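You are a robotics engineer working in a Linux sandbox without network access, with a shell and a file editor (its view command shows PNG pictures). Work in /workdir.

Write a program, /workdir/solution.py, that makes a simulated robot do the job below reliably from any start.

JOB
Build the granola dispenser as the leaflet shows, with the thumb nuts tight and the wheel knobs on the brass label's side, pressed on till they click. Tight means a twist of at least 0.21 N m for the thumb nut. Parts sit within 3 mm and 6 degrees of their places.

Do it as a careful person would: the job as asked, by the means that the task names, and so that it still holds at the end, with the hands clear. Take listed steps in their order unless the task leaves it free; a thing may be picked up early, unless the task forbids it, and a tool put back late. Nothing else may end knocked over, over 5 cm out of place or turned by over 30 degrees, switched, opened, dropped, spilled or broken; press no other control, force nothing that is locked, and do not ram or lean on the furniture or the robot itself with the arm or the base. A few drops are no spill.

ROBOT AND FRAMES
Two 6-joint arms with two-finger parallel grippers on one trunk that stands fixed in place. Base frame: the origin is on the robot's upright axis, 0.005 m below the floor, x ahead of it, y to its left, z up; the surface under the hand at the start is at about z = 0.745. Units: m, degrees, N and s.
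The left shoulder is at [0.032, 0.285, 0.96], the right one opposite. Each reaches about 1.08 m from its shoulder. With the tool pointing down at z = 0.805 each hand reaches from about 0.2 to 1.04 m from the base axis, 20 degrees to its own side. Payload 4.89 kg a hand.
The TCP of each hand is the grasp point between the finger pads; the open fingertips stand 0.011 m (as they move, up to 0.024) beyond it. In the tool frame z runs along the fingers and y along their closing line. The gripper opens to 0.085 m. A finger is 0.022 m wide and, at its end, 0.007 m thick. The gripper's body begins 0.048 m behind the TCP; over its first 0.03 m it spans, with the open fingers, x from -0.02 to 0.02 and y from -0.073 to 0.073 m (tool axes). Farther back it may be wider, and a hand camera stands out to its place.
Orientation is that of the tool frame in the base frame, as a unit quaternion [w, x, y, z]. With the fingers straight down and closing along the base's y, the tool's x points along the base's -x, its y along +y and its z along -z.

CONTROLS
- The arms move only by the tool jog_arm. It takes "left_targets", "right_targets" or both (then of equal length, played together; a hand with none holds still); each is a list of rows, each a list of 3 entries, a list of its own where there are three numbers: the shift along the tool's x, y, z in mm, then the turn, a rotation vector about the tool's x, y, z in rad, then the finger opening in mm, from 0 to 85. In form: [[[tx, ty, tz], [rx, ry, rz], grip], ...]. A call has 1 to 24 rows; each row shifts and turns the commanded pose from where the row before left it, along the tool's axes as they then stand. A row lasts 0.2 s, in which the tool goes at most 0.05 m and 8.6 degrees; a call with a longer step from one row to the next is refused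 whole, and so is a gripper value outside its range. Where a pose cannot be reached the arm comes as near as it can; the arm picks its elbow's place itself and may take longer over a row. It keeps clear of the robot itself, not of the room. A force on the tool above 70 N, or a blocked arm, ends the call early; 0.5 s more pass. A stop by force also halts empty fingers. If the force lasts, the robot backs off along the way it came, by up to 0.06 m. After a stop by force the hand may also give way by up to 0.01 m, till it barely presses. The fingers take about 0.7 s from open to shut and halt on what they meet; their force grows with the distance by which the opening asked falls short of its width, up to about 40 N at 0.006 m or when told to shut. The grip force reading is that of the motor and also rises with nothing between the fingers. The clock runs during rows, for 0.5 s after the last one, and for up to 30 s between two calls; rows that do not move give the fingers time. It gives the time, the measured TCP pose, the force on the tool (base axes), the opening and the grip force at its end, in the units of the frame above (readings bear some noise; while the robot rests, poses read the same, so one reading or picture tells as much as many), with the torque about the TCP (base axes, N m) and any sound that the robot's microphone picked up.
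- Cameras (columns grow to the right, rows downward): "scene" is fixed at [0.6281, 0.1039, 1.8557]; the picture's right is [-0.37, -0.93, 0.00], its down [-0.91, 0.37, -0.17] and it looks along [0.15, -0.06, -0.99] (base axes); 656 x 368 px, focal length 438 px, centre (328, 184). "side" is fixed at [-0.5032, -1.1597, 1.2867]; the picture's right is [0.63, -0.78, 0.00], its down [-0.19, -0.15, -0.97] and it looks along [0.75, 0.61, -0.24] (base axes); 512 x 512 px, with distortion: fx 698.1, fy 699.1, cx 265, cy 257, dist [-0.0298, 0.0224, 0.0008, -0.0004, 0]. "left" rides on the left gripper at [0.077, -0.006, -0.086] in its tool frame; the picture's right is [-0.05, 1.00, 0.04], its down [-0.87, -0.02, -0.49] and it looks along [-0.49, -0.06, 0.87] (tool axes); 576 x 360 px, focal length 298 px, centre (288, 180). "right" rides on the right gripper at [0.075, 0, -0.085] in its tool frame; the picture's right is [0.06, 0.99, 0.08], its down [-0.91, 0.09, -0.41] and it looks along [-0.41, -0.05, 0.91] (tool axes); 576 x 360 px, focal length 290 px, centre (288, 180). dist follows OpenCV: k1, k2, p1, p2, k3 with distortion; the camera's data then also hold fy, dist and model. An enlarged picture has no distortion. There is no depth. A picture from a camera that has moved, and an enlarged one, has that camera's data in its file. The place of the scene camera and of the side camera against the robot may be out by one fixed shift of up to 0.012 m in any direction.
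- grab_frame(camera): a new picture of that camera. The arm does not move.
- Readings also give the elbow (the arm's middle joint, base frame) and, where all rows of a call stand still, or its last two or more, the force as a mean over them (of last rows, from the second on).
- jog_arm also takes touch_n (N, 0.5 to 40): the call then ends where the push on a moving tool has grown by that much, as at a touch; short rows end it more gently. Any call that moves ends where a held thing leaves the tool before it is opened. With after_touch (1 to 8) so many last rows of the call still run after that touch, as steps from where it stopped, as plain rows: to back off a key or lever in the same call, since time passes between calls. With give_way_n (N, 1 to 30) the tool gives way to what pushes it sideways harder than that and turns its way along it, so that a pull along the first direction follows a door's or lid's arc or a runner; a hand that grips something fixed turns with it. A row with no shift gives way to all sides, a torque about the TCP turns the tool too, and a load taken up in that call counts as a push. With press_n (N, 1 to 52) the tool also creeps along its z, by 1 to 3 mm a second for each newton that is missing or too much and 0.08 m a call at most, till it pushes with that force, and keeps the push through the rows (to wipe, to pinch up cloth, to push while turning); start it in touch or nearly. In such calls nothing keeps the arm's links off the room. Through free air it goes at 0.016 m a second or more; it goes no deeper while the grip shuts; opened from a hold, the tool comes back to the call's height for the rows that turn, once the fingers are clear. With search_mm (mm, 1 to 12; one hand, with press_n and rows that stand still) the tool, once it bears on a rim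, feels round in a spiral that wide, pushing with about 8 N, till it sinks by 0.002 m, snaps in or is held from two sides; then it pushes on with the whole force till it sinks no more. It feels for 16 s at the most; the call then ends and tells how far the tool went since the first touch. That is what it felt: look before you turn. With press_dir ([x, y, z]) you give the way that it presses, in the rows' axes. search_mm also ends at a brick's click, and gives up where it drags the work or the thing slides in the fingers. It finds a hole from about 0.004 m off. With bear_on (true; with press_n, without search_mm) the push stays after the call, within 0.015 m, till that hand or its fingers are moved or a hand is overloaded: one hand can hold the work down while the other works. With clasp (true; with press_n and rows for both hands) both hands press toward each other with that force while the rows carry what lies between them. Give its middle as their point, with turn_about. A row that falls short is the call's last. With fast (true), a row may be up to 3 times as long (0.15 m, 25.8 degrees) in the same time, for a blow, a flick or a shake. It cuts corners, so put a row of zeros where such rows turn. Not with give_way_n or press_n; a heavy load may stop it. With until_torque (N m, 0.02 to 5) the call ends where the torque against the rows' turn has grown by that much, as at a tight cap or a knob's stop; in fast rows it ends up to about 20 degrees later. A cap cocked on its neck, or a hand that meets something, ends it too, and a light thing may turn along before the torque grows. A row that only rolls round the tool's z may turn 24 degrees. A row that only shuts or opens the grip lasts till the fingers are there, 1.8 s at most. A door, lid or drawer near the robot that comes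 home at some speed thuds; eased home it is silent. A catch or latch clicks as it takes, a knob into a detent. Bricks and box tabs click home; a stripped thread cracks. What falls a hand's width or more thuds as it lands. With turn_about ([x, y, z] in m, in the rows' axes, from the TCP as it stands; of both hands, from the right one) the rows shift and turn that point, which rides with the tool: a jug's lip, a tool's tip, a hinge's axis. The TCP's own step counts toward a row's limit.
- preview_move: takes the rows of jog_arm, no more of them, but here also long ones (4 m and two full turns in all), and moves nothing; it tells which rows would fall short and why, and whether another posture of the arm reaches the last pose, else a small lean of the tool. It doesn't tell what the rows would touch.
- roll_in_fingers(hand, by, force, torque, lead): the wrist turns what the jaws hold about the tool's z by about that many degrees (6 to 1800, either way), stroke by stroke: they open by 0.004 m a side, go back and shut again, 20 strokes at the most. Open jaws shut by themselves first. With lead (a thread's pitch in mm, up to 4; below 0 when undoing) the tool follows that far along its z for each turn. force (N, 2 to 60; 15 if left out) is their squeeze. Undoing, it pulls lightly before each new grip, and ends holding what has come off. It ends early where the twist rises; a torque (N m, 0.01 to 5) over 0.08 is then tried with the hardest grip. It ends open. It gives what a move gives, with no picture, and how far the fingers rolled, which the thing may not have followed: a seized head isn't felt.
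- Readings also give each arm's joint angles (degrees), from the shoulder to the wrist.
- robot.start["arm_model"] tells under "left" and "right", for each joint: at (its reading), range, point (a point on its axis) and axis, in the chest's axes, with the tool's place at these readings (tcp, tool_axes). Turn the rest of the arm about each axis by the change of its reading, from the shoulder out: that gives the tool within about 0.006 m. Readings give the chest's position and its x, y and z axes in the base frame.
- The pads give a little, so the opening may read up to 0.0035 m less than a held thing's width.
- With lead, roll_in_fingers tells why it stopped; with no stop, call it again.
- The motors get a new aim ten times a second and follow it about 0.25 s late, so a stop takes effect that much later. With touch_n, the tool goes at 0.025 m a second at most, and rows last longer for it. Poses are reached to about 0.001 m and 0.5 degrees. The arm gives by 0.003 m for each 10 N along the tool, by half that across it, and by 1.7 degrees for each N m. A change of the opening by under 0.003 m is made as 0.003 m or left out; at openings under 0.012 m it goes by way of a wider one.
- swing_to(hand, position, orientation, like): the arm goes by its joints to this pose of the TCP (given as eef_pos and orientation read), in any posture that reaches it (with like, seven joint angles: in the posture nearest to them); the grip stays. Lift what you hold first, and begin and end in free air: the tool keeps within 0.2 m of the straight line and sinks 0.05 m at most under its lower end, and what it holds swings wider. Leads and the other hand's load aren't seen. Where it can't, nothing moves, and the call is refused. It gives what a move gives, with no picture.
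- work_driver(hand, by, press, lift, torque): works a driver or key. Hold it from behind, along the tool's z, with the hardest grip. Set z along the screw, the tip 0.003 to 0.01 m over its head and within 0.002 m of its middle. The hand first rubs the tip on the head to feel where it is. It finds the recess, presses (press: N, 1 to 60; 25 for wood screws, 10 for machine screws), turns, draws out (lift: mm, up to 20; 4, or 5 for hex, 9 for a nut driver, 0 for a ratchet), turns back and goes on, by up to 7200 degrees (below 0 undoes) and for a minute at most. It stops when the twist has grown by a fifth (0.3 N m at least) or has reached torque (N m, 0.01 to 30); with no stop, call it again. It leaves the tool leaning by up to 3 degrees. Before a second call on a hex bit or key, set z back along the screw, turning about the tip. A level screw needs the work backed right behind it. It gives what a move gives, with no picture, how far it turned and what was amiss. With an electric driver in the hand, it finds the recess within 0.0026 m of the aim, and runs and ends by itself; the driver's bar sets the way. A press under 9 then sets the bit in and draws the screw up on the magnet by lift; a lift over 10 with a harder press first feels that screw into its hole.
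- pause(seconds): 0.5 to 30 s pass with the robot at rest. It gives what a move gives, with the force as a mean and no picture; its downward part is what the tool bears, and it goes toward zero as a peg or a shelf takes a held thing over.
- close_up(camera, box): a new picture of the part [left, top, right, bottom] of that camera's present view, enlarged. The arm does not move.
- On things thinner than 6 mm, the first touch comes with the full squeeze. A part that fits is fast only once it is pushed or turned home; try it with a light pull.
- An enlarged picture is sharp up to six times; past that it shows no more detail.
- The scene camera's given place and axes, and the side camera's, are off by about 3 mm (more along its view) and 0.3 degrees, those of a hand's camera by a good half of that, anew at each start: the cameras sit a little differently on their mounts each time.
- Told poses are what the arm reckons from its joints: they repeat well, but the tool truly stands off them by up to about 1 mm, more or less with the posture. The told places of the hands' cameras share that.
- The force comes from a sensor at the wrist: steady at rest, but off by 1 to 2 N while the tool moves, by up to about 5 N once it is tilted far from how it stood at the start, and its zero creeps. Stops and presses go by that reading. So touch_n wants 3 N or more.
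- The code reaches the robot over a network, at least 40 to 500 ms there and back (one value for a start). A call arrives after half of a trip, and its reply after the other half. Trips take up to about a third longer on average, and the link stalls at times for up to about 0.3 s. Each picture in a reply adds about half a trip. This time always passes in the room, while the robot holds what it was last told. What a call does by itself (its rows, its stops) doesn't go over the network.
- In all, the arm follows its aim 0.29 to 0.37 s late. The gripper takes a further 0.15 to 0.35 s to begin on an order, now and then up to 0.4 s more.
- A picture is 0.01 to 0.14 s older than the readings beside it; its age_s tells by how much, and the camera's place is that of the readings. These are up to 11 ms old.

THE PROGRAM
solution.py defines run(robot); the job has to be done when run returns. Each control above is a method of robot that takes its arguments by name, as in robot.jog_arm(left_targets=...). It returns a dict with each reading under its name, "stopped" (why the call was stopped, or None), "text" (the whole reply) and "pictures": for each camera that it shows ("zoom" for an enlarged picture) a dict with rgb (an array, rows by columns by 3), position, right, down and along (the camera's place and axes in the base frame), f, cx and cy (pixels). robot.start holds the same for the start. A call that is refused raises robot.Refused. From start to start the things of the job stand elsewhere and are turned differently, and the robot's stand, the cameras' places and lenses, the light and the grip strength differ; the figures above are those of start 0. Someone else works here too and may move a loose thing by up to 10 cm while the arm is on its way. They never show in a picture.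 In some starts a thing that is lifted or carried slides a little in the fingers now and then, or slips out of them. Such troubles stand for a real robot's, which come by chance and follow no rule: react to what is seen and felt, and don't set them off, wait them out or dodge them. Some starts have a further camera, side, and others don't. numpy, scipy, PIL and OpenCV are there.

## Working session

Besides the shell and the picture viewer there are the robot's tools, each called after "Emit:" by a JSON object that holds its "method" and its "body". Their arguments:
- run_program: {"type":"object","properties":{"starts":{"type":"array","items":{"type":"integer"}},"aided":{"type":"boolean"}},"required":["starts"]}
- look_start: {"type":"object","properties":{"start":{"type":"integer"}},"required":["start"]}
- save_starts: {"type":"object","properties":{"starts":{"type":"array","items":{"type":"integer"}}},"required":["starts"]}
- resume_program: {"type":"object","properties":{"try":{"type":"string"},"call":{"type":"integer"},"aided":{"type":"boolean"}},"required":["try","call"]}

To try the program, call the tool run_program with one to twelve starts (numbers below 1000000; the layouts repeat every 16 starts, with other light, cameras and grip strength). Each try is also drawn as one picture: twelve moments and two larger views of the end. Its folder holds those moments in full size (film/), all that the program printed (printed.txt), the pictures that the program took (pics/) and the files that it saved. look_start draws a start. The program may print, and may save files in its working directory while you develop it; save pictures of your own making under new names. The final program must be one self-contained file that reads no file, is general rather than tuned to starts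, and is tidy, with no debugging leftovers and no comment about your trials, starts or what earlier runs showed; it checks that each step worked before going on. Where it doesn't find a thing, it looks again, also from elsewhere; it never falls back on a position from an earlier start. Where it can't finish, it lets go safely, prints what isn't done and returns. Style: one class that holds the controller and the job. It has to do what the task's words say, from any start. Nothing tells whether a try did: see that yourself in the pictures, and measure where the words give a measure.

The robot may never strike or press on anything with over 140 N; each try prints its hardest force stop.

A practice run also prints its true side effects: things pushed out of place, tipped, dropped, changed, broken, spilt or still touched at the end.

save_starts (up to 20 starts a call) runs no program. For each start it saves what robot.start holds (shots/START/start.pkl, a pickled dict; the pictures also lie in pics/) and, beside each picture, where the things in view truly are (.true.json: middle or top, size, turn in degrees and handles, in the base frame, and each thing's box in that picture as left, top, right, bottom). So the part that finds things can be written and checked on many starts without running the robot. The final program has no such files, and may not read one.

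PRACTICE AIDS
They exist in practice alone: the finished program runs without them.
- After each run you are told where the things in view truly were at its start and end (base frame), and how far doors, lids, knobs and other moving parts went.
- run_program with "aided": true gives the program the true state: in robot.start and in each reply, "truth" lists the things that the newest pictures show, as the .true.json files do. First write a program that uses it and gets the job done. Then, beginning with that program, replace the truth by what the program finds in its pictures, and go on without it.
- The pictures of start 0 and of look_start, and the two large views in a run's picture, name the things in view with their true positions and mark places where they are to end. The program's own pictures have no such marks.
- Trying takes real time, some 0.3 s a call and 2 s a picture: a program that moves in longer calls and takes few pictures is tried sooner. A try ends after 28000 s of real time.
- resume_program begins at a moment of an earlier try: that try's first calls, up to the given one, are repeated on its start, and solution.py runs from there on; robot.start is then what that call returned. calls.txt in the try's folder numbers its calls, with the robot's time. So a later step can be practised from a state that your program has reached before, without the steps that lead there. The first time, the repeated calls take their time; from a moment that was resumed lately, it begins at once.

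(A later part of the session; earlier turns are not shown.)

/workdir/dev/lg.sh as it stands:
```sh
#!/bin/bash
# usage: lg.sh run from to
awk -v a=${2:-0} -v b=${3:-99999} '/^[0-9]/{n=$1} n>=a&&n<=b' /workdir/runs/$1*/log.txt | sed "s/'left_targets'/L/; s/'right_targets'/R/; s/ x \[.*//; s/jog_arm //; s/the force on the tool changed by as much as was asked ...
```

Emit:
{"method": "run_program", "body": {"starts": [4,15], "aided": true}}

```text
start 4: the program ran to its end; ended at 283 s after 130 calls; force stops 0; side effects: none; picture: runs/016_start4/film.png
truly, at the start (base frame, m): granola dispenser base middle [0.849, -0.152, 0.787], turned -91.0 degrees; bridge plate middle [0.701, -0.1, 0.741], turned -98.0 degrees; crumb dish middle [0.75, 0.097, 0.744], turned -6.0 degrees; granola chute middle [0.999, 0.194, 0.773], turned -7.0 degrees; portion wheel middle [0.77, 0.21, 0.754], turned -98.0 degrees; granola hopper middle [1.033, -0.188, 0.793], turned -5.0 degrees; hopper lid middle [0.868, 0.098, 0.749], turned -29.0 degrees; crumb dish middle [0.689, -0.353, 0.744], turned -54.0 degrees; granola chute middle [0.926, -0.536, 0.773], turned -177.0 degrees; portion wheel middle [0.803, -0.468, 0.754], turned -73.0 degrees; granola hopper middle [0.945, -0.36, 0.793], turned 145.0 degrees; hopper lid middle [0.785, -0.369, 0.749], turned -105.0 degrees; thumb nut middle [0.686, 0.168, 0.743], turned -135.0 degrees; wheel knob middle [0.616, -0.395, 0.747], turned -108.0 degrees; thumb nut middle [0.89, 0.265, 0.743], turned 155.0 degrees; wheel knob middle [0.754, -0.521, 0.747], turned -159.0 degrees
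truly, at the end (base frame, m): granola dispenser base middle [0.849, -0.152, 0.787], turned -91.0 degrees; bridge plate middle [0.695, -0.156, 0.741], turned -100.0 degrees; crumb dish middle [0.75, 0.097, 0.744], turned -6.0 degrees; granola chute middle [0.999, 0.194, 0.773], turned -7.0 degrees; portion wheel middle [0.77, 0.21, 0.754], turned -98.0 degrees; granola hopper middle [1.033, -0.188, 0.793], turned -5.0 degrees; hopper lid middle [0.868, 0.098, 0.749], turned -29.0 degrees; crumb dish middle [0.689, -0.353, 0.744], turned -54.0 degrees; granola chute middle [0.859, -0.177, 0.788], turned -94.0 degrees; portion wheel middle [0.803, -0.468, 0.754], turned -73.0 degrees; granola hopper middle [0.854, -0.23, 0.861], turned -95.0 degrees; hopper lid middle [0.948, -0.094, 0.75], turned -115.0 degrees; thumb nut middle [0.945, -0.289, 0.743], turned 157.0 degrees; wheel knob middle [0.616, -0.395, 0.747], turned -108.0 degrees; thumb nut middle [0.89, 0.265, 0.743], turned 155.0 degrees; wheel knob middle [0.754, -0.521, 0.747], turned -159.0 degrees
bridge 0 right tilt 0 w 0.056 cost 1.11 plan s 0.2
  !! the right arm didn't arrive: stopped in row 3 (right hand): the held thing left the tool; the commanded pose is now the measured one
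  !! the right arm didn't arrive: stopped in row 3 (right hand): the held thing left the tool; the commanded pose is now the measured one
  result [0.3 1.9 -0.0 | -0.00 0.00 3.77] 0.35
nut 1 right tilt 0 w 0.029 cost 2.07 plan s 0.3
mouth [0.3 0.4 17.6 | -0.05 -0.33 0.04]
touch [0.4 0.4 13.2 | -0.05 -0.33 0.04]
press [0.4 0.4 13.2 | -0.05 -0.21 0.04]
[0.2 -1.5 10.1 | 0.01 -0.26 30.35] the grip shut on nothing 155.6 150.0
  result [1.9 3.4 -0.0 | 0.00 0.00 0.00] 0.17
chute 1 right tilt 0 w 0.052 cost 0.87 plan s 0.2
  result [-2.9 -2.4 -0.0 | -0.00 -0.00 -2.38] 0.19
hopper 1 right tilt -10 w 0.056 cost 1.41 plan s 0.4
  !! the right arm didn't arrive: stopped in row 3 (right hand): the held thing left the tool; the commanded pose is now the measured one
  result [4.3 -0.8 -0.1 | -0.00 -0.00 1.38] 0.4
lid 1 right tilt -20 w 0.039 cost 4.97 plan s 0.4
  result [-4.5 1.6 -0.0 | -0.00 0.00 4.06] 0.26

start 15: the program crashed; ended at 55 s after 26 calls; force stops 0; side effects: none; picture: runs/016_start15/film.png
truly, at the start (base frame, m): granola dispenser base middle [0.817, -0.075, 0.792], turned -94.0 degrees; bridge plate middle [0.642, -0.092, 0.744], turned -96.0 degrees; crumb dish middle [0.725, 0.233, 0.747], turned 106.0 degrees; granola chute middle [0.784, 0.358, 0.777], turned -100.0 degrees; portion wheel middle [0.873, 0.268, 0.758], turned -131.0 degrees; granola hopper middle [0.953, 0.161, 0.798], turned -16.0 degrees; hopper lid middle [0.834, 0.161, 0.752], turned -117.0 degrees; crumb dish middle [0.713, -0.621, 0.747], turned -164.0 degrees; granola chute middle [1.038, -0.267, 0.777], turned -10.0 degrees; portion wheel middle [0.865, -0.459, 0.758], turned -71.0 degrees; granola hopper middle [0.966, -0.18, 0.798], turned 124.0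 degrees; hopper lid middle [0.75, -0.304, 0.752], turned 27.0 degrees; thumb nut middle [0.746, 0.145, 0.746], turned 62.0 degrees; wheel knob middle [0.9, 0.335, 0.751], turned -94.0 degrees; thumb nut middle [0.66, -0.426, 0.746], turned 164.0 degrees; wheel knob middle [0.659, -0.375, 0.751], turned 102.0 degrees
truly, at the end (base frame, m): granola dispenser base middle [0.817, -0.075, 0.792], turned -94.0 degrees; bridge plate middle [0.811, -0.154, 0.764], turned -95.0 degrees; crumb dish middle [0.725, 0.233, 0.747], turned 106.0 degrees; granola chute middle [0.784, 0.358, 0.777], turned -100.0 degrees; portion wheel middle [0.873, 0.268, 0.758], turned -131.0 degrees; granola hopper middle [0.953, 0.161, 0.798], turned -16.0 degrees; hopper lid middle [0.834, 0.161, 0.752], turned -117.0 degrees; crumb dish middle [0.713, -0.621, 0.747], turned -164.0 degrees; granola chute middle [1.038, -0.267, 0.777], turned -10.0 degrees; portion wheel middle [0.865, -0.459, 0.758], turned -71.0 degrees; granola hopper middle [0.966, -0.18, 0.798], turned 124.0 degrees; hopper lid middle [0.751, -0.304, 0.752], turned 27.0 degrees; thumb nut middle [0.746, 0.145, 0.746], turned 62.0 degrees; wheel knob middle [0.9, 0.335, 0.751], turned -94.0 degrees; thumb nut middle [0.66, -0.426, 0.746], turned 164.0 degrees; wheel knob middle [0.659, -0.375, 0.751], turned 102.0 degrees
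bridge 0 right tilt 0 w 0.058 cost 1.05 plan s 0.2
  result [-1.9 -4.5 0.0 | -0.00 -0.00 -0.27] 0.28
Traceback (most recent call last):
  File "solution.py", line 1064, in run
    step(d,'chute',1); step(d,'wheel',1); knob(d,1)
    ~~~~^^^^^^^^^^^^^
  File "solution.py", line 992, in step
    plan, thing = min([p for p in plans if p[0]], key=lambda p: p[0].cost)
                  ~~~^^^^^^^^^^^^^^^^^^^^^^^^^^^^^^^^^^^^^^^^^^^^^^^^^^^^^
ValueError: min() iterable argument is empty
```

```bash
cd /workdir; ls -l --time-style=full-iso runs/016*/ | grep -e f_000 -e log.txt -e film.png -e :$ | cut -c30-
```

```text
455 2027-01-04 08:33:54.616392145 +0000 f_0001_001_pads.jpg
524 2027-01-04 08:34:00.146929395 +0000 f_0004_002_pads.jpg
125 1970-01-01 00:00:00.000000000 +0000 film.png
700 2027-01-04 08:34:44.206335179 +0000 log.txt

451 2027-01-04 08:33:54.651796263 +0000 f_0001_001_pads.jpg
222 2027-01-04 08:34:00.316004395 +0000 f_0004_002_pads.jpg
335 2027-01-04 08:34:12.503383819 +0000 f_0009_003_bridge.jpg
652 1970-01-01 00:00:00.000000000 +0000 film.png
232 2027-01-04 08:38:27.784518263 +0000 log.txt
```

```bash
cd /workdir; dev/lg.sh 016_start15 9 | grep -v -e close_up -e checkpoint; echo; dev/lg.sh 016_start4 7 20| grep -v -e close_up -e checkpoint
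```

```text
9 {R: 13} 25.1 r [0.6441, -0.0938, 0.8515] F[-0.4, 0.8, -0.2] M[-0.12, -0.08, 0.03] w0.072 g0.0 right joints allow a turn about the tools z of: [240.0, -110.0]
   # travel miss [1.1 -2.3 -1.1 | -0.18 -0.31 0.32]
   # fit bridge [10] share 0.94 [642.3 -93.0 738.8 | -0.00 0.01 84.02]
11 {R: 4} 27.3 r [0.6424, -0.0932, 0.8003] F[-0.4, 0.5, 0.3] M[-0.08, -0.06, 0.0] w0.072 g0.0 right joints allow a turn about the tools z of: [240.0, -100.0]
12 {R: 9, touch_n: 5} 29.9 r [0.6427, -0.0931, 0.76] F[-0.4, 1.0, 0.9] M[-0.13, -0.07, 0.01] w0.0723 g0.1 right joints allow a turn about the tools z of: [240.0, -100.0]
13 {R: 3} 31.4 r [0.6427, -0.0931, 0.7601] F[-0.3, 0.7, 0.6] M[-0.08, -0.05, 0.01] w0.0723 g0.0 right joints allow a turn about the tools z of: [240.0, -100.0]
14 {R: 2} 33.6 r [0.6424, -0.0931, 0.7602] F[0.2, 0.8, 0.4] M[-0.08, 0.01, 0.03] w0.0582 g37.7 right joints allow a turn about the tools z of: [240.0, -100.0]
   # width 0.0582 0.058
15 {R: 12} 37.4 r [0.6964, -0.0675, 0.9384] F[-0.9, 0.1, -3.1] M[0.27, -0.14, -0.01] w0.0579 g37.1 right joints allow a turn about the tools z of: [240.0, -100.0]
   # travel miss [0.5 0.8 -0.0 | 0.31 -0.34 0.30]
   # fit base [16] share 0.68 [818.6 -74.6 739.0 | -0.00 -0.00 -94.09]
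   # bearer moved [-0.6 1.6 0.0 | -0.00 -0.00 -0.09]
17 grab_frame right}  taken
   # fit bridge [17] share 0.57 [697.3 -59.9 917.0 | -0.35 -2.42 85.32]
   # in hand change [-6.9 -0.1 0.5 | -0.08 -2.07 0.39]
18 {R: 9} 40.9 r [0.8181, -0.0823, 0.8991] F[-0.3, 1.2, -2.8] M[0.12, -0.07, 0.0] w0.0579 g37.2 right joints allow a turn about the tools z of: [240.0, -100.0]
19 {R: 4} 42.5 r [0.8177, -0.0816, 0.8721] F[-0.9, 1.0, -2.7] M[0.14, -0.15, 0.02] w0.0579 g37.9 right joints allow a turn about the tools z of: [240.0, -100.0]
   # miss [-0.3 -0.4 -0.1 | 0.40 -0.13 -0.11]
20 {R: 2} 43.8 r [0.8181, -0.0812, 0.8719] F[-0.1, 0.7, -2.6] M[0.19, -0.04, 0.02] w0.0579 g37.1 right joints allow a turn about the tools z of: [240.0, -100.0]
   # miss [0.2 -0.0 -0.3 | -0.17 -0.19 0.29]
21 {R: 2} 45.0 r [0.818, -0.0811, 0.8718] F[-0.3, 0.9, -2.6] M[0.18, -0.08, 0.01] w0.0579 g37.5 right joints allow a turn about the tools z of: [240.0, -100.0]
   # miss [0.3 -0.1 -0.3 | -0.17 -0.19 0.29]
22 {R: 2} 46.2 r [0.8177, -0.0817, 0.8724] F[-0.3, 0.9, -2.7] M[0.16, -0.09, 0.02] w0.0579 g37.0 right joints allow a turn about the tools z of: [240.0, -100.0]
   # at mouth [0.4 -0.5 28.2 | -0.23 -0.12 -0.28]
23 {R: 13, touch_n: 6} 49.7 r [0.8178, -0.0812, 0.8427] F[-0.3, 1.8, 2.4] M[-0.48, -0.03, -0.01] w0.0579 g37.0 right joints allow a turn about the tools z of: [240.0, -100.0]
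   # after descent [0.3 -0.3 -1.6 | -0.03 -1.09 -0.28]
24 {R: 2} 51.8 r [0.8178, -0.0811, 0.8425] F[-0.2, 1.2, 0.2] M[-0.16, -0.04, 0.02] w0.0704 g0.1 right joints allow a turn about the tools z of: [240.0, -100.0]
25 {R: 9} 54.4 r [0.8181, -0.0795, 0.921] F[-1.0, 0.6, 0.0] M[-0.07, -0.15, 0.01] w0.0704 g0.1 right joints allow a turn about the tools z of: [240.0, -100.0]
26 grab_frame right}  taken
   # fit bridge [26] share 0.28 [814.2 -72.3 822.1 | -0.00 -0.00 -94.36]
   #   result [-1.9 -4.5 0.0 | -0.00 -0.00 -0.27] 0.28

7 {R: 24} 20.6 r [0.6848, -0.4205, 0.9944] F[-0.8, -0.6, 0.7] M[0.08, -0.12, 0.01] w0.0705 g0.2 right joints allow a turn about the tools z of: [220.0, -120.0]
8 {R: 15} 24.6 r [0.7008, -0.0997, 0.8472] F[-0.7, 0.1, 0.9] M[-0.01, -0.1, 0.01] w0.0705 g0.1 right joints allow a turn about the tools z of: [240.0, -100.0]
   # travel miss [-0.3 0.2 0.5 | -0.31 0.18 0.11]
9 grab_frame right}  taken
   # fit bridge [9] share 0.92 [701.4 -100.1 735.8 | 0.00 0.01 82.30]
10 {R: 4} 27.1 r [0.7017, -0.1002, 0.7964] F[-0.6, -0.6, 0.4] M[0.08, -0.09, 0.01] w0.0699 g0.1 right joints allow a turn about the tools z of: [240.0, -100.0]
11 {R: 8, touch_n: 5} 29.8 r [0.7021, -0.1002, 0.7618] F[-0.8, 0.2, 1.8] M[-0.02, -0.01, 0.01] w0.0705 g0.0 right joints allow a turn about the tools z of: [240.0, -100.0] | stopped in row 8: TOUCH (line)
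12 {R: 3} 31.5 r [0.7017, -0.1003, 0.7607] F[-1.6, -1.5, 9.3] M[0.16, 0.3, 0.03] w0.0713 g3.4 right joints allow a turn about the tools z of: [240.0, -100.0]
   # miss [-0.1 0.3 3.2 | 0.42 0.22 -0.16]
13 {R: 2} 32.8 r [0.7012, -0.1003, 0.7601] F[-4.0, -1.6, 15.1] M[0.21, 0.5, 0.05] w0.0716 g5.5 right joints allow a turn about the tools z of: [240.0, -100.0]
   # miss [-0.2 -0.2 2.6 | 0.59 0.37 -0.16]
14 {R: 2} 34.2 r [0.7014, -0.1002, 0.7601] F[-6.9, -3.0, 20.6] M[0.28, 0.66, 0.12] w0.0725 g8.4 right joints allow a turn about the tools z of: [240.0, -100.0]
   # miss [-0.1 -0.0 2.6 | 0.27 0.39 0.16]
15 {R: 2} 35.5 r [0.7001, -0.0998, 0.7595] F[-8.5, -3.0, 24.2] M[0.34, 0.92, 0.14] w0.0728 g11.1 right joints allow a turn about the tools z of: [240.0, -100.0]
16 {R: 2} 38.1 r [0.7059, -0.0998, 0.7598] F[4.7, -1.6, 20.3] M[0.07, -0.35, 0.02] w0.0212 g36.0 right joints allow a turn about the tools z of: [240.0, -100.0]
   # width 0.0212 0.05602721088435374
17 {R: 12} 40.1 r [0.7034, -0.0995, 0.8129] F[-0.7, 0.0, 0.7] M[0.0, -0.08, -0.02] w0.0 g36.4 right joints allow a turn about the tools z of: [240.0, -100.0] | stopped in row 3: the held thing left the tool; the commanded pose is now the measured one
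   # travel miss [-50.0 26.5 119.1 | 0.83 0.27 6.87]
   #   !! the right arm didnt arrive: stopped in row 3: the held thing left the tool; the commanded pose is now the measured one
18 {R: 2} 42.3 r [0.7034, -0.0995, 0.8129] F[-0.2, -0.1, 0.5] M[0.0, -0.01, -0.02] w0.0705 g0.1 right joints allow a turn about the tools z of: [240.0, -100.0]
19 {R: 10} 45.3 r [0.7008, -0.1005, 0.848] F[-0.9, -0.5, 0.9] M[0.07, -0.13, 0.01] w0.0705 g0.1 right joints allow a turn about the tools z of: [240.0, -100.0]
   # travel miss [0.5 0.1 -0.3 | -0.01 -0.16 -0.13]
20 grab_frame right}  taken
   # fit bridge [20] share 0.33 [694.8 -85.9 736.0 | -0.00 0.00 85.03]
```

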